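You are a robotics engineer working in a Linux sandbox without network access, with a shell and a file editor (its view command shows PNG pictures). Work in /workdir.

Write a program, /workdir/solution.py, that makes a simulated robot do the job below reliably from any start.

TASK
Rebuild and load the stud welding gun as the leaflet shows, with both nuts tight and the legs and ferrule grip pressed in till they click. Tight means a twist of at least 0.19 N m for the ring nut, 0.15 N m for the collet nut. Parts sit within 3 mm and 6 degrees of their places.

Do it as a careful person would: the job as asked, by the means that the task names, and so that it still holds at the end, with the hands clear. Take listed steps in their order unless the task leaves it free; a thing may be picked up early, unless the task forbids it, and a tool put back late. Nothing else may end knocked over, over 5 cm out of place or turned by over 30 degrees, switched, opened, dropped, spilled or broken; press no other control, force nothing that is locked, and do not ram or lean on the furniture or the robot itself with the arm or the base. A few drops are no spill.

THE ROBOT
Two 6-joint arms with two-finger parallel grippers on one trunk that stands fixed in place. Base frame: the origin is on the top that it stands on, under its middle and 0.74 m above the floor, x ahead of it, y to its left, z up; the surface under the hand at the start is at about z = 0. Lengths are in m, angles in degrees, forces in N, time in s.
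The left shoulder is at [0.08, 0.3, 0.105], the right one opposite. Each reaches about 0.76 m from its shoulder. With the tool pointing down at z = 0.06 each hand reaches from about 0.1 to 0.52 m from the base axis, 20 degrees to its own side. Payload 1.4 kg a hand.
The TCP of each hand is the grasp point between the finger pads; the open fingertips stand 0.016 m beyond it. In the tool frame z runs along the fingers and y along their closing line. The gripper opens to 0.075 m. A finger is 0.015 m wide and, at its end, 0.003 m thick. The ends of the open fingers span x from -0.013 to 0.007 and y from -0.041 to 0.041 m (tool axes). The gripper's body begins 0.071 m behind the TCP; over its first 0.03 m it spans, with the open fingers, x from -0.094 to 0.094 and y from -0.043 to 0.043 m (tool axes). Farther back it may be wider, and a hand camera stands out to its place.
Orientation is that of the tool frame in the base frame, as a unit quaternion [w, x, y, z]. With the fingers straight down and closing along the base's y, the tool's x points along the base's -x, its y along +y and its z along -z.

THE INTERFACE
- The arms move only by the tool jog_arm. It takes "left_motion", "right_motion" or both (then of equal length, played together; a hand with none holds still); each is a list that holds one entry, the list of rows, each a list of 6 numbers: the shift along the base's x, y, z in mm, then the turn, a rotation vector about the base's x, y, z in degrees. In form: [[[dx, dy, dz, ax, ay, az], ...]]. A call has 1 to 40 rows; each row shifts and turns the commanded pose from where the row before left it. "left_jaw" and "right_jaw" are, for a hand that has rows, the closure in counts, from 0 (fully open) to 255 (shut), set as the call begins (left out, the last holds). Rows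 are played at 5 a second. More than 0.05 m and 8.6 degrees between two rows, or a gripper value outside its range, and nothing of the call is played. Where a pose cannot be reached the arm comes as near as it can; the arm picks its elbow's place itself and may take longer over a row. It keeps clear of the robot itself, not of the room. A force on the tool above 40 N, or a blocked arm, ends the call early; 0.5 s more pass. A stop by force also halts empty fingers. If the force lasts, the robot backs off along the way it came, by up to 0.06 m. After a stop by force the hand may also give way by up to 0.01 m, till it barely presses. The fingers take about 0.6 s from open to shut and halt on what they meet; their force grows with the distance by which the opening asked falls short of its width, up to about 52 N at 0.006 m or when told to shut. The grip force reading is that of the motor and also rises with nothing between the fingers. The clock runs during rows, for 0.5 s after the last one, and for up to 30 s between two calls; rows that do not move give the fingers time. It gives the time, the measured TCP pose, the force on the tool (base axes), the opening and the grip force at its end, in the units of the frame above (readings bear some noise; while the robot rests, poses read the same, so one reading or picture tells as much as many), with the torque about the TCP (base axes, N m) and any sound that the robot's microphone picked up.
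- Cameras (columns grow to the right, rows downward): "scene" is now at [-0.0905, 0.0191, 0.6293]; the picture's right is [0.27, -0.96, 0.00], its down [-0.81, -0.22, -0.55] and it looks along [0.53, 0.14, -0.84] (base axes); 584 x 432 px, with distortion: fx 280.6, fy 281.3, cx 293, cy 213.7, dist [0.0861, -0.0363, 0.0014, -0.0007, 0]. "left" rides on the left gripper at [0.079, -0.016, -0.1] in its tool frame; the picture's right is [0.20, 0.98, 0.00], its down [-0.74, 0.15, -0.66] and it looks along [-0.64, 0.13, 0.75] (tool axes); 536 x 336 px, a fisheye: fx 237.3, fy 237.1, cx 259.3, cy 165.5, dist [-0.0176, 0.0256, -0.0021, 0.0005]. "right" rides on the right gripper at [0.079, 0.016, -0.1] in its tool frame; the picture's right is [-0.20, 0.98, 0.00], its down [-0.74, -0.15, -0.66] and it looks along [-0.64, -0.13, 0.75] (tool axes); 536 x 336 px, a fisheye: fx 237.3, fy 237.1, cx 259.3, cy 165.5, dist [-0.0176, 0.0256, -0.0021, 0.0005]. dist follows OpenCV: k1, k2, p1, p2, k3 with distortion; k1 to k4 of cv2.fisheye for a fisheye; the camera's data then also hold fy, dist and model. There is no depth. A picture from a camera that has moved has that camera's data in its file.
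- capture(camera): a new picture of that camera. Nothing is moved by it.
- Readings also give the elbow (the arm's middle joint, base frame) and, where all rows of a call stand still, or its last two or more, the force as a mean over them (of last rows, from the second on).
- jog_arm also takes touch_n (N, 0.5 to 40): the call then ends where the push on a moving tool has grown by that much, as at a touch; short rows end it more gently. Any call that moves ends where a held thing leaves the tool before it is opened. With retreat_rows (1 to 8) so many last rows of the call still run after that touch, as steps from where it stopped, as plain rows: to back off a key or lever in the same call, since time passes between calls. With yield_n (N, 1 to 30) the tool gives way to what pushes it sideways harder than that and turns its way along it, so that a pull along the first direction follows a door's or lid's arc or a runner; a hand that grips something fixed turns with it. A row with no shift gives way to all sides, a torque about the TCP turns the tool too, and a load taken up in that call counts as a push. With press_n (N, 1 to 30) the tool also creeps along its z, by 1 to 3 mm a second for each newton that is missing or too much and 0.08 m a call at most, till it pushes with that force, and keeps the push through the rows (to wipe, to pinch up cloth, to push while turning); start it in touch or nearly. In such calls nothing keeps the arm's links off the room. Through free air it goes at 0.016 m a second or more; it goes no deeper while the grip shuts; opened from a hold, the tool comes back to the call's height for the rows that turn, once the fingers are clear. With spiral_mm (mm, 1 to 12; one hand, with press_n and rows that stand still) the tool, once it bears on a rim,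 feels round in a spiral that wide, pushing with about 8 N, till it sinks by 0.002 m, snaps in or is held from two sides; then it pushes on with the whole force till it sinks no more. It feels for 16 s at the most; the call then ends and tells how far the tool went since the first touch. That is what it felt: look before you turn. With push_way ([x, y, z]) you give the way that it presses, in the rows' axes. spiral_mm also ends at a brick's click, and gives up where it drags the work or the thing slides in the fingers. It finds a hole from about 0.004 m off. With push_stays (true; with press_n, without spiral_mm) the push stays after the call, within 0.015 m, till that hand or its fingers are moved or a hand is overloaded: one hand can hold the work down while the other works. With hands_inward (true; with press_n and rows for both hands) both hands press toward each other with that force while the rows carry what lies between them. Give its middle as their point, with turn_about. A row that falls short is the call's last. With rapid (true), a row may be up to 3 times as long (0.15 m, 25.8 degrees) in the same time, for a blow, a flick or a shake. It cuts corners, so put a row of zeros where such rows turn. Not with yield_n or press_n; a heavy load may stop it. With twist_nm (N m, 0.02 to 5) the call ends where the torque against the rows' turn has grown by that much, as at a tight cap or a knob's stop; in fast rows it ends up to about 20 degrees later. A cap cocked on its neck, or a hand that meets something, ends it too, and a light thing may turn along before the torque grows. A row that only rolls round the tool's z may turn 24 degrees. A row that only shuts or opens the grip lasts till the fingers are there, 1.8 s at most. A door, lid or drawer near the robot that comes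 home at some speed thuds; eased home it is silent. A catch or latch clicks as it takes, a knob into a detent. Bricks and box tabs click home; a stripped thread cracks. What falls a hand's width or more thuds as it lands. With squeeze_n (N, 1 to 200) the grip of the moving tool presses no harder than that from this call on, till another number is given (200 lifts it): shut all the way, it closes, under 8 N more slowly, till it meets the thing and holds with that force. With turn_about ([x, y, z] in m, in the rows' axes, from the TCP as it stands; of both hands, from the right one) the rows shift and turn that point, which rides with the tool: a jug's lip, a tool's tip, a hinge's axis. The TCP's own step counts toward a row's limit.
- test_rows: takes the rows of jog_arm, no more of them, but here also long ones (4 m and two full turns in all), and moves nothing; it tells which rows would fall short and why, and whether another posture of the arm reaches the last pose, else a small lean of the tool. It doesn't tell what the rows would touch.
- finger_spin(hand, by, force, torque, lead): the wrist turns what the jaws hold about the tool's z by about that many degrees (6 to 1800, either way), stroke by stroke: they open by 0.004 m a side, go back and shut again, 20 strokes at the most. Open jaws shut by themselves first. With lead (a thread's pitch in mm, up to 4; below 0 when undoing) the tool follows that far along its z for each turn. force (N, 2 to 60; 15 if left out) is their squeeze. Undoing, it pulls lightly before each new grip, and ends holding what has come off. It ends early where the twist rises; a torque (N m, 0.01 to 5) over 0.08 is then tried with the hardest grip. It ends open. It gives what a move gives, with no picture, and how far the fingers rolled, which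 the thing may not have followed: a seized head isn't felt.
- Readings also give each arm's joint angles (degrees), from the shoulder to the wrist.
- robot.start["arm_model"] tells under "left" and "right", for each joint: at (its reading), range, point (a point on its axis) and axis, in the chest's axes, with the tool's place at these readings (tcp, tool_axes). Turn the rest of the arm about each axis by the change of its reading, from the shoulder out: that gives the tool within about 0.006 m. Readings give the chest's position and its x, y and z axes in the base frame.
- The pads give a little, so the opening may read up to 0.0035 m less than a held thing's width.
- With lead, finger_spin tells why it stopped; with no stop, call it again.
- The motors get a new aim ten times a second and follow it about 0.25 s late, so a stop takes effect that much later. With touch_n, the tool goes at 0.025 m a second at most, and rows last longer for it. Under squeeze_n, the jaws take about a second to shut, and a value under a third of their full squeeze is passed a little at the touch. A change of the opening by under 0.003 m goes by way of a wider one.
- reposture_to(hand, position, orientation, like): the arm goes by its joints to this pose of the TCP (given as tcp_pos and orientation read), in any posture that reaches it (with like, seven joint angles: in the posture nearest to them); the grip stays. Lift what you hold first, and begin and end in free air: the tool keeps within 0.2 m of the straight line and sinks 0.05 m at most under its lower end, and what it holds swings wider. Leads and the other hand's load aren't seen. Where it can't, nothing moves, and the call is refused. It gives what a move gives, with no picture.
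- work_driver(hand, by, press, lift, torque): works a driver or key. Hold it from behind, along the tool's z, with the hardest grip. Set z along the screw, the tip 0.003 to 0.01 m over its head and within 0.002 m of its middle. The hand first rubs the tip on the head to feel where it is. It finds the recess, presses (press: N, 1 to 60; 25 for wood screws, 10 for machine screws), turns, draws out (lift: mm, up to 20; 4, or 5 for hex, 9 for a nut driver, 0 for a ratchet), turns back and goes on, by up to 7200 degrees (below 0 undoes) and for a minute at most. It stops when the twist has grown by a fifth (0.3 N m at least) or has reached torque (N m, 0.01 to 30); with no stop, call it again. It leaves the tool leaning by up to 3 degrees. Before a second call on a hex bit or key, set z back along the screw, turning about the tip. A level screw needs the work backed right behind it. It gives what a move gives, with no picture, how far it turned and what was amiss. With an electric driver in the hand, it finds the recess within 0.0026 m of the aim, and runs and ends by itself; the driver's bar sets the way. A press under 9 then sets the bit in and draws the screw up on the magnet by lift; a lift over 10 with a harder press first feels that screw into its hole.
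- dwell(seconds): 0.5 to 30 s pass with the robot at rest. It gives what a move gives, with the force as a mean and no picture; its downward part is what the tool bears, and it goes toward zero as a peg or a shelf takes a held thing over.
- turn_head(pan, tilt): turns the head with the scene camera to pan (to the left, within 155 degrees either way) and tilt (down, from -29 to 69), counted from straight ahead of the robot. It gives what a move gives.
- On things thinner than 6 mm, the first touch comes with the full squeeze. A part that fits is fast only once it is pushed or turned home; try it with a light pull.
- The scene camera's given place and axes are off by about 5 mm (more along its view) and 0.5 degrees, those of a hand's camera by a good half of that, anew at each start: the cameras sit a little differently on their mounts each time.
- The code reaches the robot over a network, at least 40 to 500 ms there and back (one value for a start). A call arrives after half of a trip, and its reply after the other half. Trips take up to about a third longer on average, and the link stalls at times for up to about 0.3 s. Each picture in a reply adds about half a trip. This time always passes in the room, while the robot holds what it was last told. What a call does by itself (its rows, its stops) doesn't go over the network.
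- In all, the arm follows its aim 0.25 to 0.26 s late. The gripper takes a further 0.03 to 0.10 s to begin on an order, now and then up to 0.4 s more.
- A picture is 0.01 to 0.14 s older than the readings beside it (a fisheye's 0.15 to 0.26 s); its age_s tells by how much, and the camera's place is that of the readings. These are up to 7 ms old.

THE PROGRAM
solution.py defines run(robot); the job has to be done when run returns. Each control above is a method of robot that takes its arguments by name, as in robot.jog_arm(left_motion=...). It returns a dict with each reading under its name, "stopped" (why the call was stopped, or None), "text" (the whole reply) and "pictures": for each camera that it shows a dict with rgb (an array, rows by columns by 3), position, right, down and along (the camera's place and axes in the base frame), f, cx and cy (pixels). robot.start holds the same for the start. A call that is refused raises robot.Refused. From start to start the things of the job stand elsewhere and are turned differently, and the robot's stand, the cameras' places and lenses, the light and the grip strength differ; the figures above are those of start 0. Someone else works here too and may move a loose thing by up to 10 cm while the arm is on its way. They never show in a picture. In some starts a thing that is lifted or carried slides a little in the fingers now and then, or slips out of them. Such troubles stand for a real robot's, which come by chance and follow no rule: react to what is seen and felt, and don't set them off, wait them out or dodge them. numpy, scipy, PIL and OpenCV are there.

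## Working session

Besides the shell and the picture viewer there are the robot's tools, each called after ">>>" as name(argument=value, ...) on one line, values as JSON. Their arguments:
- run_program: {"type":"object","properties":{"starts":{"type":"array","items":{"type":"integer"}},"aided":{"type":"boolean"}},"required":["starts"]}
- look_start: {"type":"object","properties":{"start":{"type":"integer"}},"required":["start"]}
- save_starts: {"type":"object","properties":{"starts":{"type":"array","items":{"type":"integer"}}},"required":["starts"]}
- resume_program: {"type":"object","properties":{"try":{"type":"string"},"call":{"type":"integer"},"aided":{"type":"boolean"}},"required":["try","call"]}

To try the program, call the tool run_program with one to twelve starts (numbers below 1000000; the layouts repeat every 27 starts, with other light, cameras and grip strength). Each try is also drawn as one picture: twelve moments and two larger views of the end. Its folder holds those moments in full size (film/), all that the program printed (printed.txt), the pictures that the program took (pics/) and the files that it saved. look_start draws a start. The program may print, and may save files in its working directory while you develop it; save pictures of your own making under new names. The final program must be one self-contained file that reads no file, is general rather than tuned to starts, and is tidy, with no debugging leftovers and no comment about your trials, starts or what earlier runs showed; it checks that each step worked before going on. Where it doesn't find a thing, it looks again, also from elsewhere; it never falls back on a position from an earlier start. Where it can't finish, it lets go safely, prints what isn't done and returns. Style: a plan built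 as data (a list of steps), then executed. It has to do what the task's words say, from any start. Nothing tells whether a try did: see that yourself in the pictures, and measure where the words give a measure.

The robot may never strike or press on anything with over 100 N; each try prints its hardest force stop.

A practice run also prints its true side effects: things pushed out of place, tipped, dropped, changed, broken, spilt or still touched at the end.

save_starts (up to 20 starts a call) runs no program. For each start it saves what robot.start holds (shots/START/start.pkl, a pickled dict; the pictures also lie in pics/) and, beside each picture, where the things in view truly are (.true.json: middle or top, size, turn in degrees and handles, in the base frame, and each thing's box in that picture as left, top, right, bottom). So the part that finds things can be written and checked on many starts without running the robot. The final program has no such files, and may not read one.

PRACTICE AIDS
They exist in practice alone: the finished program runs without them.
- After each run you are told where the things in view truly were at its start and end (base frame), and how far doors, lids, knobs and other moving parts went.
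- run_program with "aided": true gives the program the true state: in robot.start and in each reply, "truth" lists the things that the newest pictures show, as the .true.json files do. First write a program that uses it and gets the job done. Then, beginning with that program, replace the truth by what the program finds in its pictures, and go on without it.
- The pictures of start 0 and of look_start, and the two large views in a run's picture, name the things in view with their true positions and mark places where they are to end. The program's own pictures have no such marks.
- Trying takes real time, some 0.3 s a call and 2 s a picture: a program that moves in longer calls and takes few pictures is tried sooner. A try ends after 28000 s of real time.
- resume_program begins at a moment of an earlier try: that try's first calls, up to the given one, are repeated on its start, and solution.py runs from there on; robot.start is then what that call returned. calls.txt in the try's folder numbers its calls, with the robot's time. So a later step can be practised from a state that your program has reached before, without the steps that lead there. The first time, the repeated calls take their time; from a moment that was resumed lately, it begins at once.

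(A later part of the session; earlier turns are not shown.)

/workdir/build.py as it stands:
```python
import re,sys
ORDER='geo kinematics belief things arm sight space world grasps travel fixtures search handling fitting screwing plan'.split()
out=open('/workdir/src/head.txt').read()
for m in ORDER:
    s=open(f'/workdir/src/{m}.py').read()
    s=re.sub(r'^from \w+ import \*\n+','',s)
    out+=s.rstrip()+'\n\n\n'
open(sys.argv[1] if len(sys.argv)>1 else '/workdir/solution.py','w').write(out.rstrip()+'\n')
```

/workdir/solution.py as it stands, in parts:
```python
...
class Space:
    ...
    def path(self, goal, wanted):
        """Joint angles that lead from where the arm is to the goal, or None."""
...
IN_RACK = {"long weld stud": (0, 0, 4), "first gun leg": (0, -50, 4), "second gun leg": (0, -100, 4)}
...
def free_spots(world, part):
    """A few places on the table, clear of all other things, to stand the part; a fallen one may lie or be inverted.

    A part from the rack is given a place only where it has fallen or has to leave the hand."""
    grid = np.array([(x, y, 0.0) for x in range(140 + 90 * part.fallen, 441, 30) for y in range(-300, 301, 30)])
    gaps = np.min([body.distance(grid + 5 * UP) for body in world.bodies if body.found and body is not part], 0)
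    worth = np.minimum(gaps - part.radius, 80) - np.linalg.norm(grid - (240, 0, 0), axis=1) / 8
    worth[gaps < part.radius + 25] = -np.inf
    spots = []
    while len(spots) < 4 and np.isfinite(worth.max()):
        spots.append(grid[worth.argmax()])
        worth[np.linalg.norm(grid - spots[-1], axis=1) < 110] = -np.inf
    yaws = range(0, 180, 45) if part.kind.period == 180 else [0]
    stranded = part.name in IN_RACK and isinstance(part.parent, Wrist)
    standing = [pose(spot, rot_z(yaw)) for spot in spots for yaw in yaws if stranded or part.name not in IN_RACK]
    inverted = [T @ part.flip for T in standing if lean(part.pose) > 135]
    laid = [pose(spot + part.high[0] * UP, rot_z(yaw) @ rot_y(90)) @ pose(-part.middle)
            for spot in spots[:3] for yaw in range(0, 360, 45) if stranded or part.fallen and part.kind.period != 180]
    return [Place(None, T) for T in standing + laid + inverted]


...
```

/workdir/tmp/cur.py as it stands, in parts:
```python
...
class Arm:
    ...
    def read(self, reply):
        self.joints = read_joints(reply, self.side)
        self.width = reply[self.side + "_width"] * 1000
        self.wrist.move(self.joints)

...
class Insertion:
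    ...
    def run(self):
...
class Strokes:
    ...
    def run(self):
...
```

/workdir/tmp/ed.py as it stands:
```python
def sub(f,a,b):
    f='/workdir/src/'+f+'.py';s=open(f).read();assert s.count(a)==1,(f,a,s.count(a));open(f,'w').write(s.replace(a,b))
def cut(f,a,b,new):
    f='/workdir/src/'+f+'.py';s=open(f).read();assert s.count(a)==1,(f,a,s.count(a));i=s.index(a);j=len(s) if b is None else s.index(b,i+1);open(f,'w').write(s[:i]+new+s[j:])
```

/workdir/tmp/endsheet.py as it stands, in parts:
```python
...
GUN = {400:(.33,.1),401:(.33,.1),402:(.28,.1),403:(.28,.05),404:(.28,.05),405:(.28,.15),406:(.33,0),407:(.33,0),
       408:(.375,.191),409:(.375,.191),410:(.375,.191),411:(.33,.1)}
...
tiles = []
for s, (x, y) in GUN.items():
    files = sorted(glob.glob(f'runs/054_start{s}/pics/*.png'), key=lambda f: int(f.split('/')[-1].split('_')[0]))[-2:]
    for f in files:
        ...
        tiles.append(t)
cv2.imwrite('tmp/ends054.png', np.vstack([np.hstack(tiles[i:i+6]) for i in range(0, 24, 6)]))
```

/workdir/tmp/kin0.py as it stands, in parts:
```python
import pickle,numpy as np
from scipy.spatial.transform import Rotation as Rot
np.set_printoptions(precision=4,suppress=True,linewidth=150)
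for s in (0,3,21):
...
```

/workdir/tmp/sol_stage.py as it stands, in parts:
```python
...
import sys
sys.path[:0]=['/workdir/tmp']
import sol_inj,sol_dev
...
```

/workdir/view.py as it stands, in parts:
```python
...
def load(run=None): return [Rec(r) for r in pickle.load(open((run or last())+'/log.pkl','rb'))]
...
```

>>> run_program(starts=[412,420,430,435,448,453], aided=true)

```text
start 412: the program ran to its end; ended at 869 s after 389 calls; force stops 0; side effects: none; picture: runs/060_start412/film.png
truly, at the start (base frame, m): plunge spring middle [0.454, 0.294, 0.011], turned 123.0 degrees; gun piston middle [0.366, 0.306, 0.029], turned -150.0 degrees; dust bellows middle [0.35, 0.233, 0.011], turned 58.0 degrees; stud collet middle [0.295, -0.112, 0.019], turned -29.0 degrees; long weld stud middle [0.38, -0.145, 0.029], turned -90.0 degrees; foot plate middle [0.192, 0.204, 0.006], turned -143.0 degrees; ceramic ferrule middle [0.234, 0.077, 0.008], turned 138.0 degrees; ring nut middle [0.238, -0.033, 0.008], turned 55.0 degrees; collet nut middle [0.242, 0.355, 0.008], turned 104.0 degrees; gun leg middle [0.38, -0.195, 0.063], turned -90.0 degrees; gun leg middle [0.38, -0.245, 0.063], turned -90.0 degrees; ferrule grip middle [0.489, -0.18, 0.01], turned 116.0 degrees; leaflet middle [0.623, 0.329, 0.133], turned -96.0 degrees
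truly, at the end (base frame, m): plunge spring middle [0.454, 0.294, 0.011], turned 123.0 degrees; gun piston middle [0.366, 0.306, 0.029], turned -150.0 degrees; dust bellows middle [0.35, 0.233, 0.011], turned 58.0 degrees; stud collet middle [0.295, -0.112, 0.019], turned -29.0 degrees; long weld stud middle [0.38, -0.145, 0.029], turned -90.0 degrees; foot plate middle [0.33, 0.1, 0.2], turned -90.0 degrees; ceramic ferrule middle [0.234, 0.077, 0.008], turned 138.0 degrees; ring nut middle [0.238, -0.033, 0.008], turned 55.0 degrees; collet nut middle [0.242, 0.355, 0.008], turned 104.0 degrees; gun leg middle [0.33, 0.146, 0.149], turned 132.0 degrees; gun leg middle [0.33, 0.054, 0.149], turned -130.0 degrees
 |survey t0 c15 |leg t50 STRAND DOWN t0  d=88.8c |leg t143
  !! c67 i23 LOST @ fetch [ 378 -236   63] t0 true (330,146 z90-208 t0 y132) (380,-245 z4-122 t0 y-90) HOLE True [ 6. -3. -4.] d=90.2c seat [ 0.1 -0.   2.1 -0.   0.2] |plate t207 d=195.0 |grip t257
  DROP |grip t289
  !! c165 i60 is nowhere to be seen @ do [456  63 192] t0 true 
  !! c185 i70 is nowhere to be seen @ do [456  63 192] t0 true (550,155 z-6-40 t73 y60)
  !! c207 i80 is nowhere to be seen @ do [456  63 192] t0 true (550,155 z-6-40 t73 y60)
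  !! c238 i94 is nowhere to be seen @ do [456  63 192] t0 true (550,155 z-6-40 t73 y60)
  !! c260 i104 is nowhere to be seen @ do [456  63 192] t0 true 
  !! c282 i114 is nowhere to be seen @ do [456  63 192] t0 true (550,155 z-6-40 t73 y60)
  !! c312 i128 is nowhere to be seen @ do [456  63 192] t0 true 
  !! c334 i138 is nowhere to be seen @ do [456  63 192] t0 true (550,155 z-6-40 t73 y60)
  !! c356 i148 is nowhere to be seen @ do [456  63 192] t0 true 
  !! c387 i162 is nowhere to be seen @ do [456  63 192] t0 true (550,155 z-6-40 t73 y60) RESULT False
real 1009 s cpu 152 s

start 420: the program ran to its end; ended at 913 s after 301 calls; force stops 0; side effects: none; picture: runs/060_start420/film.png
truly, at the start (base frame, m): plunge spring middle [0.372, 0.219, 0.011], turned 147.0 degrees; dust bellows middle [0.153, 0.509, 0.011], turned -17.0 degrees; stud collet middle [0.258, 0.001, 0.019], turned 27.0 degrees; long weld stud middle [0.33, -0.095, 0.029], turned -90.0 degrees; foot plate middle [0.43, 0.054, 0.006], turned -96.0 degrees; ceramic ferrule middle [0.255, -0.178, 0.008], turned 121.0 degrees; ring nut middle [0.306, 0.377, 0.008], turned -177.0 degrees; collet nut middle [0.299, 0.561, 0.008], turned 63.0 degrees; gun leg middle [0.33, -0.145, 0.063], turned -90.0 degrees; gun leg middle [0.33, -0.195, 0.063], turned -90.0 degrees; ferrule grip middle [0.191, 0.251, 0.01], turned -69.0 degrees; leaflet middle [0.566, 0.453, 0.133], turned -78.0 degrees
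truly, at the end (base frame, m): gun piston middle [0.131, 0.365, 0.029], turned 169.0 degrees; dust bellows middle [0.153, 0.509, 0.011], turned -17.0 degrees; stud collet middle [0.258, 0.001, 0.019], turned 27.0 degrees; long weld stud middle [0.33, -0.095, 0.029], turned -90.0 degrees; foot plate middle [0.28, 0.15, 0.2], turned 90.0 degrees; ceramic ferrule middle [0.255, -0.178, 0.008], turned 121.0 degrees; ring nut middle [0.306, 0.377, 0.008], turned -177.0 degrees; collet nut middle [0.299, 0.561, 0.008], turned 63.0 degrees; gun leg middle [0.28, 0.196, 0.149], turned -120.0 degrees; gun leg middle [0.28, 0.104, 0.149], turned -80.0 degrees; ferrule grip middle [0.12, 0.293, 0.01], turned -55.0 degrees; leaflet middle [0.566, 0.453, 0.133], turned -78.0 degrees
 |survey t0 c16 |leg t51 STRAND DOWN t0  d=89.4c |leg t171
  !! c71 i24 LOST @ fetch [ 338 -189   63] t0 true (280,196 z90-208 t0 y-120) (330,-195 z4-122 t0 y-90) HOLE True [ 2. -2. -4.] d=89.8c |plate t239 DOWN t0  [! 127  m can't take that pose from this posture; short by 0.01] d=194.8 |grip t368
  !! c166 i53 has moved @ take_ [122 298  10] t0 true (120,293 z0-20 t0 y-55)
  !! c168 i53 no arm can bring to its place @ fetch [122 298  10] t0 true (120,293 z0-20 t0 y-55)
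  !! c179 i56 no arm can bring to its place @ fetch [122 299  10] t0 true (120,293 z0-20 t0 y-55)
  !! c209 i70 is nowhere to be seen @ do [122 299  10] t0 true (120,293 z0-20 t0 y-55)
  !! c223 i74 no arm can bring to its place @ fetch [124 294  15] t86 true (120,293 z0-20 t0 y-55) FLIP 4 t96
  !! c235 i78 no arm can bring to its place @ fetch [125 301  10] t1 true (120,293 z0-20 t0 y-55)
  !! c247 i82 no arm can bring to its place @ fetch [127 295  18] t73 true (120,293 z0-20 t0 y-55) [! 263   30: the arm would meet the robot's body; short by 0.00] [! 265  w 1: the arm would meet the robot's body; short by 0.00]
  !! c268 i89 no arm can bring to its place @ fetch [125 299  10] t0 true (120,293 z0-20 t0 y-55)
  !! c284 i95 no arm can bring to its place @ fetch [125 301  14] t92 true (120,293 z0-20 t0 y-55) TAKE t93 true [0]
  !! c299 i100 is not where it was @ take [126 296  16] t95 true (120,293 z0-20 t0 y-55) RESULT False
real 1063 s cpu 245 s

start 430: the program ran to its end; ended at 1107 s after 467 calls; force stops 0; side effects: sg grip on the floor; picture: runs/060_start430/film.png
truly, at the start (base frame, m): plunge spring middle [0.178, 0.034, 0.011], turned -83.0 degrees; gun piston middle [0.331, 0.173, 0.029], turned 167.0 degrees; dust bellows middle [0.339, 0.432, 0.011], turned -79.0 degrees; stud collet middle [0.42, -0.212, 0.019], turned 170.0 degrees; long weld stud middle [0.33, -0.195, 0.029], turned -90.0 degrees; foot plate middle [0.185, -0.226, 0.006], turned -39.0 degrees; ceramic ferrule middle [0.004, -0.188, 0.008], turned -159.0 degrees; ring nut middle [0.393, 0.088, 0.008], turned 114.0 degrees; collet nut middle [0.279, 0.237, 0.008], turned 22.0 degrees; gun leg middle [0.33, -0.245, 0.063], turned -90.0 degrees; gun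 leg middle [0.33, -0.295, 0.063], turned -90.0 degrees; ferrule grip middle [0.403, -0.016, 0.01], turned 1.0 degrees; leaflet middle [0.483, 0.388, 0.133], turned -91.0 degrees
truly, at the end (base frame, m): plunge spring middle [0.178, 0.034, 0.011], turned -83.0 degrees; gun piston middle [0.331, 0.173, 0.029], turned 167.0 degrees; dust bellows middle [0.339, 0.432, 0.011], turned -79.0 degrees; stud collet middle [0.42, -0.212, 0.019], turned 170.0 degrees; long weld stud middle [0.33, -0.195, 0.029], turned -90.0 degrees; foot plate middle [0.28, 0.05, 0.2], turned -91.0 degrees; ceramic ferrule middle [0.004, -0.188, 0.008], turned -159.0 degrees; ring nut middle [0.393, 0.088, 0.008], turned 114.0 degrees; collet nut middle [0.279, 0.237, 0.008], turned 22.0 degrees; gun leg middle [0.28, 0.096, 0.149], turned -32.0 degrees; gun leg middle [0.28, 0.004, 0.149], turned -121.0 degrees; leaflet middle [0.483, 0.388, 0.133], turned -91.0 degrees
 |survey t0 c15 |leg t53 STRAND DOWN t0  114:115/115/114 114:115 SLID [ 7 -1  1  0 -3  0]/101 d=90.9c |leg t174
  !! c99 i35 LOST @ fetch [ 331 -294   63] t0 true (280,96 z90-208 t0 y-32) (330,-295 z4-122 t0 y-90) d=89.8c |plate t287 d=194.6 |grip t335
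  DROP |grip t365 TAKE t0 true [0] SLID [-4  0  2  0 -1 -3] [! 223  thud, thud] [! 224  thud, thud]
  DROP |grip t423
  !! c245 i91 is nowhere to be seen @ do [321 -34 244] t0 true 
  !! c261 i99 is nowhere to be seen @ do [321 -34 244] t0 true 
  !! c283 i109 is nowhere to be seen @ do [321 -34 244] t0 true 
  !! c313 i123 is nowhere to be seen @ do [321 -34 244] t0 true 
  !! c335 i133 is nowhere to be seen @ do [321 -34 244] t0 true 
  !! c357 i143 is nowhere to be seen @ do [321 -34 244] t0 true 
  !! c388 i157 is nowhere to be seen @ do [321 -34 244] t0 true 
  !! c410 i167 is nowhere to be seen @ do [321 -34 244] t0 true 
  !! c432 i177 is nowhere to be seen @ do [321 -34 244] t0 true 
  !! c463 i191 is nowhere to be seen @ do [321 -34 244] t0 true  RESULT False
real 1263 s cpu 196 s

start 435: the program ran to its end; ended at 876 s after 404 calls; force stops 0; side effects: none; picture: runs/060_start435/film.png
truly, at the start (base frame, m): plunge spring middle [0.463, 0.045, 0.011], turned 107.0 degrees; gun piston middle [0.593, 0.364, 0.029], turned -173.0 degrees; dust bellows middle [0.549, 0.317, 0.011], turned -129.0 degrees; stud collet middle [0.279, -0.129, 0.019], turned 175.0 degrees; long weld stud middle [0.237, -0.018, 0.029], turned -135.0 degrees; foot plate middle [0.209, 0.312, 0.006], turned -114.0 degrees; ceramic ferrule middle [0.27, -0.087, 0.008], turned 47.0 degrees; ring nut middle [0.361, 0.447, 0.008], turned -47.0 degrees; collet nut middle [0.513, 0.375, 0.008], turned 142.0 degrees; gun leg middle [0.202, -0.053, 0.063], turned -135.0 degrees; gun leg middle [0.166, -0.088, 0.063], turned -135.0 degrees; ferrule grip middle [0.37, 0.291, 0.01], turned -117.0 degrees; leaflet middle [0.766, 0.198, 0.133], turned -154.0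 degrees
truly, at the end (base frame, m): plunge spring middle [0.463, 0.045, 0.011], turned 107.0 degrees; gun piston middle [0.593, 0.364, 0.029], turned -173.0 degrees; dust bellows middle [0.549, 0.317, 0.011], turned -129.0 degrees; stud collet middle [0.279, -0.129, 0.019], turned 175.0 degrees; long weld stud middle [0.237, -0.018, 0.029], turned -135.0 degrees; foot plate middle [0.374, 0.191, 0.2], turned -135.0 degrees; ceramic ferrule middle [0.27, -0.087, 0.008], turned 47.0 degrees; ring nut middle [0.361, 0.447, 0.008], turned -47.0 degrees; collet nut middle [0.513, 0.375, 0.008], turned 142.0 degrees; gun leg middle [0.407, 0.223, 0.149], turned -125.0 degrees; gun leg middle [0.342, 0.158, 0.149], turned -135.0 degrees; ferrule grip middle [0.775, 0.336, 0.01], turned -40.0 degrees
 |survey t0 c15 |leg t49 STRAND DOWN t0  d=89.3c |leg t139
  !! c64 i23 LOST @ fetch [162 -85  62] t0 true (407,223 z90-208 t0 y-125) (166,-88 z4-122 t0 y-135) HOLE True [ 2.  1. -4.] d=89.0c |plate t194 DOWN t0  d=194.2 |grip t293
  DROP |grip t329
  !! c182 i64 is nowhere to be seen @ do [469 253 280] t0 true (775,336 z0-20 t180 y-40)
  !! c202 i74 is nowhere to be seen @ do [469 253 280] t0 true (775,336 z0-20 t180 y-40)
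  !! c224 i84 is nowhere to be seen @ do [469 253 280] t0 true (775,336 z0-20 t180 y-40)
  !! c254 i98 is nowhere to be seen @ do [469 253 280] t0 true (775,336 z0-20 t180 y-40)
  !! c276 i108 is nowhere to be seen @ do [469 253 280] t0 true (775,336 z0-20 t180 y-40)
  !! c298 i118 is nowhere to be seen @ do [469 253 280] t0 true (775,336 z0-20 t180 y-40)
  !! c328 i132 is nowhere to be seen @ do [469 253 280] t0 true (775,336 z0-20 t180 y-40)
  !! c350 i142 is nowhere to be seen @ do [469 253 280] t0 true (775,336 z0-20 t180 y-40)
  !! c372 i152 is nowhere to be seen @ do [469 253 280] t0 true (775,336 z0-20 t180 y-40)
  !! c402 i166 is nowhere to be seen @ do [469 253 280] t0 true (775,336 z0-20 t180 y-40) RESULT False
real 1040 s cpu 148 s

start 448: the program ran to its end; ended at 866 s after 401 calls; force stops 0; side effects: sg grip was dropped, not set down; picture: runs/060_start448/film.png
truly, at the start (base frame, m): plunge spring middle [0.228, 0.234, 0.011], turned 93.0 degrees; gun piston middle [0.068, -0.144, 0.029], turned -18.0 degrees; dust bellows middle [0.365, -0.066, 0.011], turned 15.0 degrees; stud collet middle [0.343, -0.248, 0.019], turned -88.0 degrees; long weld stud middle [0.33, -0.395, 0.029], turned -90.0 degrees; foot plate middle [0.06, -0.472, 0.006], turned 49.0 degrees; ceramic ferrule middle [0.124, -0.224, 0.008], turned 75.0 degrees; ring nut middle [0.292, -0.008, 0.008], turned -87.0 degrees; collet nut middle [0.156, -0.146, 0.008], turned 90.0 degrees; gun leg middle [0.33, -0.445, 0.063], turned -90.0 degrees; gun leg middle [0.33, -0.495, 0.063], turned -90.0 degrees; ferrule grip middle [0.392, -0.553, 0.01], turned -39.0 degrees; leaflet middle [0.518, 0.097, 0.133], turned -91.0 degrees
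truly, at the end (base frame, m): plunge spring middle [0.228, 0.234, 0.011], turned 93.0 degrees; gun piston middle [0.068, -0.144, 0.029], turned -18.0 degrees; dust bellows middle [0.353, -0.07, 0.011], turned -2.0 degrees; stud collet middle [0.343, -0.248, 0.019], turned -88.0 degrees; long weld stud middle [0.33, -0.395, 0.029], turned -90.0 degrees; foot plate middle [0.28, -0.15, 0.2], turned -90.0 degrees; ceramic ferrule middle [0.124, -0.224, 0.008], turned 75.0 degrees; ring nut middle [0.292, -0.008, 0.008], turned -87.0 degrees; collet nut middle [0.156, -0.146, 0.008], turned 90.0 degrees; gun leg middle [0.28, -0.104, 0.149], turned -30.0 degrees; gun leg middle [0.28, -0.196, 0.149], turned -122.0 degrees; ferrule grip middle [0.28, -0.15, 0.205], turned -76.0 degrees
 |survey t0 c18 |leg t54 STRAND DOWN t0  d=89.6c |leg t149
  !! c70 i25 LOST @ fetch [ 322 -489   63] t0 true (280,-104 z90-208 t0 y-30) (330,-495 z4-122 t0 y-90) 114:114/114/104 d=89.9c seat [ 0.1 -0.2  2.4  0.2  0.5] |plate t282 DOWN t0  d=194.8 |grip t376
  DROP |grip t409 TAKE t0 true [0]
  DROP |grip t474 TAKE t72 true [73]
  DROP |grip t561 TAKE t73 true [73] SLID [ -5   3   2   6  10 -22]
  DROP |grip t657 TAKE t178 true [180] DOWN t89  TAKE t89 true [73]
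  !! c346 i115 has moved @ take_ [228 122  16] t74 true (239,113 z-9-37 t73 y-67) TAKE t74 true [73] 205:205/203/198 d=193.5c END (280,-150 z195-215 t0 y-76) RESULT True
real 1154 s cpu 238 s

start 453: the program ran to its end; ended at 554 s after 228 calls; force stops 0; side effects: none; picture: runs/060_start453/film.png
truly, at the start (base frame, m): plunge spring middle [0.231, -0.118, 0.011], turned -104.0 degrees; gun piston middle [0.139, 0.098, 0.029], turned 101.0 degrees; dust bellows middle [0.114, 0.169, 0.011], turned -106.0 degrees; stud collet middle [0.477, -0.272, 0.019], turned 139.0 degrees; long weld stud middle [0.442, -0.117, 0.029], turned -45.0 degrees; foot plate middle [0.304, -0.277, 0.006], turned 157.0 degrees; ceramic ferrule middle [0.341, 0.065, 0.008], turned -24.0 degrees; ring nut middle [0.208, 0.245, 0.008], turned 174.0 degrees; collet nut middle [0.076, 0.035, 0.008], turned 146.0 degrees; gun leg middle [0.477, -0.152, 0.063], turned -45.0 degrees; gun leg middle [0.513, -0.187, 0.063], turned -45.0 degrees; ferrule grip middle [0.207, -0.171, 0.01], turned 74.0 degrees; leaflet middle [0.265, 0.417, 0.133], turned -42.0 degrees
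truly, at the end (base frame, m): plunge spring middle [0.231, -0.118, 0.011], turned -104.0 degrees; gun piston middle [0.139, 0.098, 0.029], turned 101.0 degrees; dust bellows middle [0.114, 0.169, 0.011], turned -106.0 degrees; stud collet middle [0.477, -0.272, 0.019], turned 139.0 degrees; long weld stud middle [0.442, -0.117, 0.029], turned -45.0 degrees; foot plate middle [0.234, 0.021, 0.2], turned -45.0 degrees; ring nut middle [0.208, 0.245, 0.008], turned 174.0 degrees; collet nut middle [0.076, 0.035, 0.008], turned 146.0 degrees; gun leg middle [0.201, 0.054, 0.149], turned 65.0 degrees; gun leg middle [0.266, -0.011, 0.149], turned -76.0 degrees; ferrule grip middle [0.234, 0.021, 0.205], turned 40.0 degrees; leaflet middle [0.265, 0.417, 0.133], turned -42.0 degrees
 |survey t0 c15 |leg t53 STRAND DOWN t0  d=89.7c |leg t161
  !! c66 i23 LOST @ fetch [ 516 -185   62] t0 true (201,54 z90-208 t0 y65) (513,-187 z4-122 t0 y-45) HOLE True [ 5. -1. -4.] d=89.7c |plate t231 d=194.1 |grip t288
  DROP |grip t324 TAKE t0 true [0]
  DROP |grip t386 TAKE t179 true [180] DOWN t89  TAKE t89 true [73] SLID [ -5   0   3  -1 -17   2] d=193.5c END (234,21 z195-215 t0 y40) RESULT True
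real 692 s cpu 110 s
```

```bash
cd /workdir && python3 build.py
```

```text
(no output)
```

```bash
cd /workdir && python3 - <<'EOF'
import sys; sys.path.insert(0,'/workdir/tmp')
from ed import *
sub('grasps','''    stranded = part.name in IN_RACK and isinstance(part.parent, Wrist)
''','''    stranded = part.name in IN_RACK and isinstance(part.parent, Wrist)
    may_lie = stranded or (part.fallen and part.kind.period != 180)
''')
sub('grasps',''' if stranded or part.fallen and part.kind.period != 180]''',''' if may_lie]''')
EOF
python3 build.py && python3 -m py_compile solution.py && awk 'length>120' solution.py | wc -l; grep -n "truth\|open(\|pickle\|sys\.\|/workdir" solution.py; grep -n "def free_spots" -A22 solution.py; cp solution.py tmp/solution_final2.py; md5sum solution.py
```

```text
0
1642:def free_spots(world, part):
1643-    """A few places on the table, clear of all other things, to stand the part; a fallen one may lie or be inverted.
1644-
1645-    A part from the rack is given a place only where it has fallen or has to leave the hand."""
1646-    grid = np.array([(x, y, 0.0) for x in range(140 + 90 * part.fallen, 441, 30) for y in range(-300, 301, 30)])
1647-    gaps = np.min([body.distance(grid + 5 * UP) for body in world.bodies if body.found and body is not part], 0)
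1648-    worth = np.minimum(gaps - part.radius, 80) - np.linalg.norm(grid - (240, 0, 0), axis=1) / 8
1649-    worth[gaps < part.radius + 25] = -np.inf
1650-    spots = []
1651-    while len(spots) < 4 and np.isfinite(worth.max()):
1652-        spots.append(grid[worth.argmax()])
1653-        worth[np.linalg.norm(grid - spots[-1], axis=1) < 110] = -np.inf
1654-    yaws = range(0, 180, 45) if part.kind.period == 180 else [0]
1655-    stranded = part.name in IN_RACK and isinstance(part.parent, Wrist)
1656-    may_lie = stranded or (part.fallen and part.kind.period != 180)
1657-    standing = [pose(spot, rot_z(yaw)) for spot in spots for yaw in yaws if stranded or part.name not in IN_RACK]
1658-    inverted = [T @ part.flip for T in standing if lean(part.pose) > 135]
1659-    laid = [pose(spot + part.high[0] * UP, rot_z(yaw) @ rot_y(90)) @ pose(-part.middle)
1660-            for spot in spots[:3] for yaw in range(0, 360, 45) if may_lie]
1661-    return [Place(None, T) for T in standing + laid + inverted]
1662-
1663-
1664-@dataclass
fbede0f4200161a45cfea7d6b387e6db  solution.py
```

>>> run_program(starts=[460,461,462,463,464,465,466,467,468,469,470,471])

```text
start 460: the program ran to its end; ended at 957 s after 494 calls; force stops 0; side effects: none; picture: runs/061_start460/film.png
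truly, at the start (base frame, m): plunge spring middle [0.352, 0.196, 0.011], turned -159.0 degrees; gun piston middle [0.43, 0.287, 0.029], turned -28.0 degrees; dust bellows middle [0.241, 0.336, 0.011], turned 68.0 degrees; stud collet middle [0.418, 0.124, 0.019], turned 62.0 degrees; long weld stud middle [0.38, -0.245, 0.029], turned -90.0 degrees; foot plate middle [0.155, -0.067, 0.006], turned -107.0 degrees; ceramic ferrule middle [0.522, -0.233, 0.008], turned 116.0 degrees; ring nut middle [0.158, 0.154, 0.008], turned 108.0 degrees; collet nut middle [0.224, 0.183, 0.008], turned -36.0 degrees; gun leg middle [0.38, -0.295, 0.063], turned -90.0 degrees; gun leg middle [0.38, -0.345, 0.063], turned -90.0 degrees; ferrule grip middle [0.293, -0.1, 0.01], turned -161.0 degrees; leaflet middle [0.606, 0.314, 0.133], turned -76.0 degrees
truly, at the end (base frame, m): dust bellows middle [0.33, 0.0, 0.142], turned 98.0 degrees; stud collet middle [0.33, 0.0, 0.173], turned 87.0 degrees; foot plate middle [0.33, 0.0, 0.2], turned -90.0 degrees; ceramic ferrule middle [0.329, 0.0, 0.214], turned 137.0 degrees; ring nut middle [0.33, 0.0, 0.123], turned 79.0 degrees; collet nut middle [0.33, 0.0, 0.166], turned -6.0 degrees; gun leg middle [0.33, 0.046, 0.149], turned -30.0 degrees; gun leg middle [0.33, -0.046, 0.149], turned -40.0 degrees; ferrule grip middle [0.329, 0.0, 0.205], turned 149.0 degrees; leaflet middle [0.606, 0.314, 0.133], turned -76.0 degrees
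While fitting the collet nut: the right arm was stopped.
The gun is rebuilt and loaded.

start 461: the program ran to its end; ended at 1171 s after 602 calls; force stops 0; side effects: none; picture: runs/061_start461/film.png
truly, at the start (base frame, m): plunge spring middle [0.215, 0.133, 0.011], turned 40.0 degrees; gun piston middle [0.524, 0.086, 0.029], turned -78.0 degrees; dust bellows middle [0.237, -0.08, 0.011], turned 41.0 degrees; stud collet middle [0.336, 0.087, 0.019], turned 54.0 degrees; long weld stud middle [0.38, -0.245, 0.029], turned -90.0 degrees; foot plate middle [0.286, -0.2, 0.006], turned 107.0 degrees; ceramic ferrule middle [0.424, -0.169, 0.008], turned 51.0 degrees; ring nut middle [0.249, 0.261, 0.008], turned -166.0 degrees; collet nut middle [0.148, 0.232, 0.008], turned 2.0 degrees; gun leg middle [0.38, -0.295, 0.063], turned -90.0 degrees; gun leg middle [0.38, -0.345, 0.063], turned -90.0 degrees; ferrule grip middle [0.357, -0.455, 0.01], turned 87.0 degrees; leaflet middle [0.478, 0.379, 0.133], turned -102.0 degrees
truly, at the end (base frame, m): gun piston middle [0.33, 0.0, 0.141], turned -90.0 degrees; dust bellows middle [0.329, 0.0, 0.142], turned 90.0 degrees; stud collet middle [0.33, 0.0, 0.173], turned 136.0 degrees; foot plate middle [0.33, 0.0, 0.2], turned 90.0 degrees; ceramic ferrule middle [0.329, 0.0, 0.214], turned 49.0 degrees; ring nut middle [0.33, 0.0, 0.123], turned 144.0 degrees; collet nut middle [0.33, 0.0, 0.166], turned -132.0 degrees; gun leg middle [0.33, 0.046, 0.149], turned -30.0 degrees; gun leg middle [0.33, -0.046, 0.149], turned -36.0 degrees; ferrule grip middle [0.329, 0.0, 0.205], turned 147.0 degrees; leaflet middle [0.478, 0.379, 0.133], turned -102.0 degrees
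While fitting the gun piston: the left arm cannot reach that far.
While fitting the gun piston: the left arm cannot reach that far.
The gun is rebuilt and loaded.

start 462: the program ran to its end; ended at 1064 s after 587 calls; force stops 0; side effects: none; picture: runs/061_start462/film.png
truly, at the start (base frame, m): plunge spring middle [0.463, 0.045, 0.011], turned 107.0 degrees; gun piston middle [0.593, 0.364, 0.029], turned -173.0 degrees; dust bellows middle [0.549, 0.317, 0.011], turned -129.0 degrees; stud collet middle [0.279, -0.129, 0.019], turned 175.0 degrees; long weld stud middle [0.237, -0.018, 0.029], turned -135.0 degrees; foot plate middle [0.209, 0.312, 0.006], turned -114.0 degrees; ceramic ferrule middle [0.27, -0.087, 0.008], turned 47.0 degrees; ring nut middle [0.361, 0.447, 0.008], turned -47.0 degrees; collet nut middle [0.513, 0.375, 0.008], turned 142.0 degrees; gun leg middle [0.202, -0.053, 0.063], turned -135.0 degrees; gun leg middle [0.166, -0.088, 0.063], turned -135.0 degrees; ferrule grip middle [0.37, 0.291, 0.01], turned -117.0 degrees; leaflet middle [0.766, 0.198, 0.133], turned -154.0 degrees
truly, at the end (base frame, m): gun piston middle [0.375, 0.191, 0.141], turned -135.0 degrees; dust bellows middle [0.374, 0.191, 0.142], turned -155.0 degrees; stud collet middle [0.374, 0.191, 0.173], turned -71.0 degrees; long weld stud middle [0.374, 0.191, 0.198], turned -5.0 degrees; foot plate middle [0.374, 0.191, 0.2], turned -135.0 degrees; ceramic ferrule middle [0.374, 0.19, 0.214], turned 63.0 degrees; ring nut middle [0.375, 0.191, 0.123], turned -112.0 degrees; collet nut middle [0.375, 0.191, 0.166], turned 98.0 degrees; gun leg middle [0.407, 0.223, 0.149], turned -64.0 degrees; gun leg middle [0.342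, 0.158, 0.149], turned -166.0 degrees; ferrule grip middle [0.374, 0.191, 0.205], turned -134.0 degrees
While fitting the foot plate: the foot plate has moved.
While fitting the foot plate: the left arm was stopped.
The gun is rebuilt and loaded.

start 463: the program ran to its end; ended at 1416 s after 596 calls; force stops 0; side effects: none; picture: runs/061_start463/film.png
truly, at the start (base frame, m): plunge spring middle [0.289, 0.103, 0.011], turned 148.0 degrees; gun piston middle [0.548, 0.463, 0.029], turned 81.0 degrees; dust bellows middle [0.503, 0.338, 0.011], turned 164.0 degrees; stud collet middle [0.147, 0.043, 0.019], turned -47.0 degrees; long weld stud middle [0.237, -0.018, 0.029], turned -135.0 degrees; foot plate middle [0.214, 0.214, 0.006], turned 142.0 degrees; ceramic ferrule middle [0.375, -0.115, 0.008], turned 102.0 degrees; ring nut middle [0.285, 0.404, 0.008], turned 18.0 degrees; collet nut middle [0.292, 0.302, 0.008], turned 13.0 degrees; gun leg middle [0.202, -0.053, 0.063], turned -135.0 degrees; gun leg middle [0.166, -0.088, 0.063], turned -135.0 degrees; ferrule grip middle [0.373, 0.039, 0.01], turned -177.0 degrees; leaflet middle [0.778, 0.255, 0.133], turned -134.0 degrees
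truly, at the end (base frame, m): gun piston middle [0.375, 0.191, 0.141], turned 43.0 degrees; dust bellows middle [0.374, 0.191, 0.142], turned 139.0 degrees; stud collet middle [0.375, 0.191, 0.173], turned 16.0 degrees; long weld stud middle [0.375, 0.191, 0.198], turned -95.0 degrees; foot plate middle [0.375, 0.192, 0.2], turned -135.0 degrees; ceramic ferrule middle [0.375, 0.191, 0.214], turned 98.0 degrees; ring nut middle [0.375, 0.191, 0.123], turned -89.0 degrees; collet nut middle [0.375, 0.191, 0.166], turned -24.0 degrees; gun leg middle [0.407, 0.223, 0.149], turned -64.0 degrees; gun leg middle [0.342, 0.158, 0.149], turned -76.0 degrees; ferrule grip middle [0.375, 0.192, 0.205], turned 147.0 degrees
While fitting the gun piston: the left arm was stopped.
While fitting the gun piston: the right arm was stopped.
The gun is rebuilt and loaded.

start 464: the program ran to its end; ended at 1448 s after 635 calls; force stops 0; side effects: none; picture: runs/061_start464/film.png
truly, at the start (base frame, m): plunge spring middle [0.505, 0.181, 0.011], turned -77.0 degrees; gun piston middle [0.564, 0.284, 0.029], turned -51.0 degrees; dust bellows middle [0.497, 0.269, 0.011], turned 79.0 degrees; stud collet middle [0.114, 0.137, 0.019], turned 175.0 degrees; long weld stud middle [0.237, -0.018, 0.029], turned -135.0 degrees; foot plate middle [0.38, -0.145, 0.006], turned 88.0 degrees; ceramic ferrule middle [0.217, 0.091, 0.008], turned -1.0 degrees; ring nut middle [0.19, 0.3, 0.008], turned -103.0 degrees; collet nut middle [0.363, 0.497, 0.008], turned -59.0 degrees; gun leg middle [0.202, -0.053, 0.063], turned -135.0 degrees; gun leg middle [0.166, -0.088, 0.063], turned -135.0 degrees; ferrule grip middle [0.384, 0.041, 0.01], turned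 -42.0 degrees; leaflet middle [0.729, 0.185, 0.133], turned -132.0 degrees
truly, at the end (base frame, m): gun piston middle [0.375, 0.191, 0.141], turned -47.0 degrees; dust bellows middle [0.375, 0.191, 0.142], turned 59.0 degrees; stud collet middle [0.374, 0.191, 0.173], turned -135.0 degrees; long weld stud middle [0.374, 0.191, 0.198], turned -74.0 degrees; foot plate middle [0.374, 0.191, 0.2], turned -135.0 degrees; ceramic ferrule middle [0.375, 0.191, 0.214], turned -11.0 degrees; ring nut middle [0.375, 0.191, 0.123], turned 61.0 degrees; collet nut middle [0.375, 0.191, 0.166], turned -174.0 degrees; gun leg middle [0.407, 0.223, 0.149], turned -62.0 degrees; gun leg middle [0.342, 0.158, 0.149], turned -19.0 degrees; ferrule grip middle [0.374, 0.191, 0.205], turned -39.0 degrees
While fitting the collet nut: the left arm was stopped.
While fitting the ferrule grip: the left arm was stopped.
While fitting the ferrule grip: the right arm was stopped.
While fitting the ferrule grip: the ferrule grip is not between the fingers.
While fitting the ferrule grip: the ferrule grip is not between the fingers.
The gun is rebuilt and loaded.

start 465: the program ran to its end; ended at 940 s after 500 calls; force stops 0; side effects: none; picture: runs/061_start465/film.png
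truly, at the start (base frame, m): plunge spring middle [0.35, 0.269, 0.011], turned 132.0 degrees; gun piston middle [0.306, 0.285, 0.029], turned -148.0 degrees; dust bellows middle [0.191, 0.169, 0.011], turned -109.0 degrees; stud collet middle [0.248, -0.117, 0.019], turned -8.0 degrees; long weld stud middle [0.38, -0.145, 0.029], turned -90.0 degrees; foot plate middle [0.476, -0.176, 0.006], turned -127.0 degrees; ceramic ferrule middle [0.331, -0.252, 0.008], turned 65.0 degrees; ring nut middle [0.171, 0.037, 0.008], turned 31.0 degrees; collet nut middle [0.254, 0.239, 0.008], turned 78.0 degrees; gun leg middle [0.38, -0.195, 0.063], turned -90.0 degrees; gun leg middle [0.38, -0.245, 0.063], turned -90.0 degrees; ferrule grip middle [0.257, -0.071, 0.01], turned -126.0 degrees; leaflet middle [0.61, 0.311, 0.133], turned -98.0 degrees
truly, at the end (base frame, m): gun piston middle [0.33, 0.1, 0.141], turned 178.0 degrees; dust bellows middle [0.33, 0.1, 0.142], turned -20.0 degrees; stud collet middle [0.33, 0.1, 0.173], turned 68.0 degrees; long weld stud middle [0.33, 0.101, 0.198], turned -10.0 degrees; foot plate middle [0.33, 0.101, 0.2], turned -90.0 degrees; ceramic ferrule middle [0.33, 0.101, 0.214], turned 125.0 degrees; ring nut middle [0.33, 0.1, 0.123], turned 121.0 degrees; collet nut middle [0.33, 0.1, 0.166], turned -4.0 degrees; gun leg middle [0.33, 0.146, 0.149], turned -40.0 degrees; gun leg middle [0.33, 0.054, 0.149], turned -60.0 degrees; ferrule grip middle [0.33, 0.101, 0.205], turned -95.0 degrees
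The gun is rebuilt and loaded.

start 466: the program ran to its end; ended at 1017 s after 538 calls; force stops 0; side effects: none; picture: runs/061_start466/film.png
truly, at the start (base frame, m): plunge spring middle [0.454, 0.294, 0.011], turned 123.0 degrees; gun piston middle [0.366, 0.306, 0.029], turned -150.0 degrees; dust bellows middle [0.35, 0.233, 0.011], turned 58.0 degrees; stud collet middle [0.295, -0.112, 0.019], turned -29.0 degrees; long weld stud middle [0.38, -0.145, 0.029], turned -90.0 degrees; foot plate middle [0.192, 0.204, 0.006], turned -143.0 degrees; ceramic ferrule middle [0.234, 0.077, 0.008], turned 138.0 degrees; ring nut middle [0.238, -0.033, 0.008], turned 55.0 degrees; collet nut middle [0.242, 0.355, 0.008], turned 104.0 degrees; gun leg middle [0.38, -0.195, 0.063], turned -90.0 degrees; gun leg middle [0.38, -0.245, 0.063], turned -90.0 degrees; ferrule grip middle [0.489, -0.18, 0.01], turned 116.0 degrees; leaflet middle [0.623, 0.329, 0.133], turned -96.0 degrees
truly, at the end (base frame, m): gun piston middle [0.33, 0.1, 0.141], turned -180.0 degrees; dust bellows middle [0.33, 0.1, 0.142], turned 48.0 degrees; stud collet middle [0.33, 0.1, 0.173], turned 13.0 degrees; long weld stud middle [0.33, 0.1, 0.198], turned -10.0 degrees; foot plate middle [0.33, 0.1, 0.2], turned -90.0 degrees; ceramic ferrule middle [0.33, 0.1, 0.214], turned 169.0 degrees; ring nut middle [0.33, 0.1, 0.123], turned 81.0 degrees; collet nut middle [0.33, 0.1, 0.166], turned -16.0 degrees; gun leg middle [0.33, 0.146, 0.149], turned -60.0 degrees; gun leg middle [0.33, 0.054, 0.149], turned -60.0 degrees; ferrule grip middle [0.33, 0.1, 0.205], turned 121.0 degrees
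While fitting the ferrule grip: the ferrule grip did not click.
The gun is rebuilt and loaded.

start 467: the program ran to its end; ended at 1016 s after 575 calls; force stops 0; side effects: none; picture: runs/061_start467/film.png
truly, at the start (base frame, m): plunge spring middle [0.368, -0.062, 0.011], turned -93.0 degrees; gun piston middle [0.386, 0.242, 0.029], turned 138.0 degrees; dust bellows middle [0.248, 0.157, 0.011], turned -165.0 degrees; stud collet middle [0.283, -0.333, 0.019], turned 21.0 degrees; long weld stud middle [0.38, -0.195, 0.029], turned -90.0 degrees; foot plate middle [0.215, -0.085, 0.006], turned -160.0 degrees; ceramic ferrule middle [0.495, -0.248, 0.008], turned -76.0 degrees; ring nut middle [0.132, 0.027, 0.008], turned 161.0 degrees; collet nut middle [0.461, 0.187, 0.008], turned 46.0 degrees; gun leg middle [0.38, -0.245, 0.063], turned -90.0 degrees; gun leg middle [0.38, -0.295, 0.063], turned -90.0 degrees; ferrule grip middle [0.469, -0.145, 0.01], turned -122.0 degrees; leaflet middle [0.638, 0.336, 0.133], turned -83.0 degrees
truly, at the end (base frame, m): gun piston middle [0.33, 0.05, 0.141], turned 89.0 degrees; dust bellows middle [0.33, 0.05, 0.142], turned 173.0 degrees; stud collet middle [0.33, 0.05, 0.173], turned 143.0 degrees; foot plate middle [0.33, 0.049, 0.2], turned -90.0 degrees; ceramic ferrule middle [0.33, 0.05, 0.214], turned -69.0 degrees; ring nut middle [0.33, 0.05, 0.123], turned 172.0 degrees; collet nut middle [0.33, 0.05, 0.166], turned 4.0 degrees; gun leg middle [0.33, 0.096, 0.149], turned -51.0 degrees; gun leg middle [0.33, 0.004, 0.149], turned -48.0 degrees; ferrule grip middle [0.33, 0.049, 0.205], turned -57.0 degrees
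While fitting the gun piston: the gun piston has moved.
While fitting the second gun leg: the second gun leg sticks above its seat.
The gun is rebuilt and loaded.

start 468: the program ran to its end; ended at 1020 s after 484 calls; force stops 0; side effects: none; picture: runs/061_start468/film.png
truly, at the start (base frame, m): plunge spring middle [0.129, 0.128, 0.011], turned 76.0 degrees; gun piston middle [0.267, 0.245, 0.029], turned -37.0 degrees; dust bellows middle [0.229, 0.418, 0.011], turned 46.0 degrees; stud collet middle [0.442, 0.122, 0.019], turned -150.0 degrees; long weld stud middle [0.33, -0.095, 0.029], turned -90.0 degrees; foot plate middle [0.159, 0.001, 0.006], turned 26.0 degrees; ceramic ferrule middle [0.076, -0.127, 0.008], turned -75.0 degrees; ring nut middle [0.189, 0.295, 0.008], turned 90.0 degrees; collet nut middle [0.284, 0.361, 0.008], turned 6.0 degrees; gun leg middle [0.33, -0.145, 0.063], turned -90.0 degrees; gun leg middle [0.33, -0.195, 0.063], turned -90.0 degrees; ferrule grip middle [0.423, 0.05, 0.01], turned -131.0 degrees; leaflet middle [0.483, 0.527, 0.133], turned -92.0 degrees
truly, at the end (base frame, m): gun piston middle [0.28, 0.15, 0.141], turned -1.0 degrees; dust bellows middle [0.28, 0.15, 0.142], turned -46.0 degrees; stud collet middle [0.28, 0.15, 0.173], turned 160.0 degrees; long weld stud middle [0.28, 0.15, 0.198], turned -10.0 degrees; foot plate middle [0.279, 0.15, 0.2], turned 90.0 degrees; ceramic ferrule middle [0.279, 0.15, 0.214], turned 45.0 degrees; ring nut middle [0.28, 0.15, 0.123], turned -117.0 degrees; collet nut middle [0.28, 0.15, 0.166], turned -26.0 degrees; gun leg middle [0.28, 0.196, 0.149], turned -50.0 degrees; gun leg middle [0.28, 0.104, 0.149], turned -50.0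 degrees; ferrule grip middle [0.279, 0.15, 0.205], turned -152.0 degrees; leaflet middle [0.483, 0.527, 0.133], turned -92.0 degrees
The gun is rebuilt and loaded.

start 469: the program ran to its end; ended at 1141 s after 619 calls; force stops 0; side effects: none; picture: runs/061_start469/film.png
truly, at the start (base frame, m): plunge spring middle [0.231, 0.105, 0.011], turned -38.0 degrees; gun piston middle [0.4, 0.225, 0.029], turned -74.0 degrees; dust bellows middle [0.411, 0.272, 0.011], turned 13.0 degrees; stud collet middle [0.188, 0.019, 0.019], turned -157.0 degrees; long weld stud middle [0.38, -0.145, 0.029], turned -90.0 degrees; foot plate middle [0.155, -0.222, 0.006], turned -102.0 degrees; ceramic ferrule middle [0.23, -0.067, 0.008], turned -2.0 degrees; ring nut middle [0.513, 0.017, 0.008], turned 124.0 degrees; collet nut middle [0.232, 0.016, 0.008], turned 0.0 degrees; gun leg middle [0.38, -0.195, 0.063], turned -90.0 degrees; gun leg middle [0.38, -0.245, 0.063], turned -90.0 degrees; ferrule grip middle [0.457, -0.21, 0.01], turned -55.0 degrees; leaflet middle [0.616, 0.422, 0.133], turned -98.0 degrees
truly, at the end (base frame, m): gun piston middle [0.33, 0.1, 0.141], turned -90.0 degrees; dust bellows middle [0.33, 0.1, 0.142], turned 15.0 degrees; stud collet middle [0.33, 0.1, 0.173], turned -86.0 degrees; long weld stud middle [0.331, 0.1, 0.198], turned -12.0 degrees; foot plate middle [0.33, 0.1, 0.2], turned -90.0 degrees; ceramic ferrule middle [0.33, 0.1, 0.214], turned 69.0 degrees; ring nut middle [0.33, 0.1, 0.123], turned 111.0 degrees; collet nut middle [0.33, 0.1, 0.166], turned -9.0 degrees; gun leg middle [0.33, 0.146, 0.149], turned -62.0 degrees; gun leg middle [0.33, 0.054, 0.149], turned -50.0 degrees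; ferrule grip middle [0.33, 0.1, 0.205], turned -15.0 degrees
While fitting the long weld stud: the long weld stud does not go in.
The gun is rebuilt and loaded.

start 470: the program ran to its end; ended at 909 s after 490 calls; force stops 0; side effects: none; picture: runs/061_start470/film.png
truly, at the start (base frame, m): plunge spring middle [0.135, 0.061, 0.011], turned -24.0 degrees; gun piston middle [0.281, 0.257, 0.029], turned -39.0 degrees; dust bellows middle [0.199, 0.341, 0.011], turned 15.0 degrees; stud collet middle [0.429, 0.144, 0.019], turned 93.0 degrees; long weld stud middle [0.33, -0.145, 0.029], turned -90.0 degrees; foot plate middle [0.185, -0.371, 0.006], turned -134.0 degrees; ceramic ferrule middle [0.147, 0.013, 0.008], turned 74.0 degrees; ring nut middle [0.265, -0.027, 0.008], turned 4.0 degrees; collet nut middle [0.276, 0.464, 0.008], turned 178.0 degrees; gun leg middle [0.33, -0.195, 0.063], turned -90.0 degrees; gun leg middle [0.33, -0.245, 0.063], turned -90.0 degrees; ferrule grip middle [0.262, -0.162, 0.01], turned -75.0 degrees; leaflet middle [0.576, 0.408, 0.133], turned -90.0 degrees
truly, at the end (base frame, m): gun piston middle [0.28, 0.1, 0.141], turned -92.0 degrees; dust bellows middle [0.28, 0.1, 0.142], turned 75.0 degrees; stud collet middle [0.28, 0.1, 0.173], turned 97.0 degrees; long weld stud middle [0.28, 0.1, 0.198], turned -90.0 degrees; foot plate middle [0.28, 0.1, 0.2], turned -90.0 degrees; ceramic ferrule middle [0.28, 0.1, 0.214], turned 66.0 degrees; ring nut middle [0.28, 0.1, 0.123], turned 4.0 degrees; collet nut middle [0.28, 0.1, 0.166], turned 45.0 degrees; gun leg middle [0.28, 0.146, 0.149], turned -50.0 degrees; gun leg middle [0.28, 0.054, 0.149], turned -31.0 degrees; ferrule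 grip middle [0.28, 0.1, 0.205], turned -71.0 degrees; leaflet middle [0.576, 0.408, 0.133], turned -90.0 degrees
The gun is rebuilt and loaded.

start 471: the program ran to its end; ended at 1454 s after 786 calls; force stops 0; side effects: none; picture: runs/061_start471/film.png
truly, at the start (base frame, m): plunge spring middle [0.174, 0.061, 0.011], turned -152.0 degrees; gun piston middle [0.351, 0.34, 0.029], turned 38.0 degrees; dust bellows middle [0.345, 0.426, 0.011], turned -18.0 degrees; stud collet middle [0.435, 0.096, 0.019], turned 156.0 degrees; long weld stud middle [0.38, -0.095, 0.029], turned -90.0 degrees; foot plate middle [0.287, -0.245, 0.006], turned 175.0 degrees; ceramic ferrule middle [0.292, 0.029, 0.008], turned 56.0 degrees; ring nut middle [0.245, 0.465, 0.008], turned 35.0 degrees; collet nut middle [0.189, 0.131, 0.008], turned 119.0 degrees; gun leg middle [0.38, -0.145, 0.063], turned -90.0 degrees; gun leg middle [0.38, -0.195, 0.063], turned -90.0 degrees; ferrule grip middle [0.523, 0.082, 0.01], turned 97.0 degrees; leaflet middle [0.636, 0.485, 0.133], turned -98.0 degrees
truly, at the end (base frame, m): gun piston middle [0.33, 0.15, 0.141], turned -2.0 degrees; dust bellows middle [0.33, 0.15, 0.142], turned -37.0 degrees; stud collet middle [0.33, 0.15, 0.173], turned 141.0 degrees; long weld stud middle [0.33, 0.15, 0.198], turned 0.0 degrees; foot plate middle [0.33, 0.151, 0.2], turned -90.0 degrees; ceramic ferrule middle [0.33, 0.151, 0.214], turned 69.0 degrees; ring nut middle [0.33, 0.15, 0.123], turned -103.0 degrees; collet nut middle [0.33, 0.15, 0.166], turned 168.0 degrees; gun leg middle [0.33, 0.196, 0.149], turned -52.0 degrees; gun leg middle [0.33, 0.104, 0.149], turned -50.0 degrees; ferrule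 grip middle [0.33, 0.151, 0.205], turned 22.0 degrees
While fitting the collet nut: the left arm was stopped.
While fitting the collet nut: the collet nut does not go in.
While fitting the collet nut: the collet nut is not in its seat.
While fitting the collet nut: the collet nut does not go in.
While fitting the collet nut: the collet nut has moved.
The gun is rebuilt and loaded.
```

```bash
cd /workdir && for s in $(seq 460 471); do echo -n "$s: "; ls runs/061_start$s/pics | grep "scene.png" | tr '\n' ' '; echo; done
python3 - <<'EOF'
import re
s=open('/workdir/tmp/endsheet.py').read()
s=re.sub(r"GUN = \{.*?\}\n","import pickle\nL=pickle.load(open('tmp/layouts.pkl','rb'));RUNS=sorted(d for r in sys.argv[1:] for d in glob.glob('runs/%s_start*'%r))\n",s,flags=re.S)
s=s.replace("for s, (x, y) in GUN.items():","for run in RUNS:\n    s=int(run.split('start')[1]);x,y=L[s%27]['gun'][:2,3]/1000")
s=s.replace("f'runs/054_start{s}/pics/*.png'","run+'/pics/*.png'")
s=s.replace("cv2.imwrite('tmp/ends054.png'","while len(tiles)%6: tiles.append(tiles[0]*0)\ncv2.imwrite('tmp/ends.png'").replace("range(0, 24, 6)","range(0, len(tiles), 6)")
open('/workdir/tmp/endsheet2.py','w').write(s)
EOF
python3 tmp/endsheet2.py 061
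```

```text
460: 000_scene.png 005_scene.png 
461: 000_scene.png 005_scene.png 
462: 000_scene.png 005_scene.png 515_scene.png 
463: 000_scene.png 005_scene.png 070_scene.png 132_scene.png 
464: 000_scene.png 005_scene.png 285_scene.png 543_scene.png 572_scene.png 624_scene.png 
465: 000_scene.png 005_scene.png 
466: 000_scene.png 005_scene.png 
467: 000_scene.png 005_scene.png 
468: 000_scene.png 005_scene.png 
469: 000_scene.png 005_scene.png 022_scene.png 
470: 000_scene.png 005_scene.png 
471: 000_scene.png 005_scene.png 251_scene.png 
```

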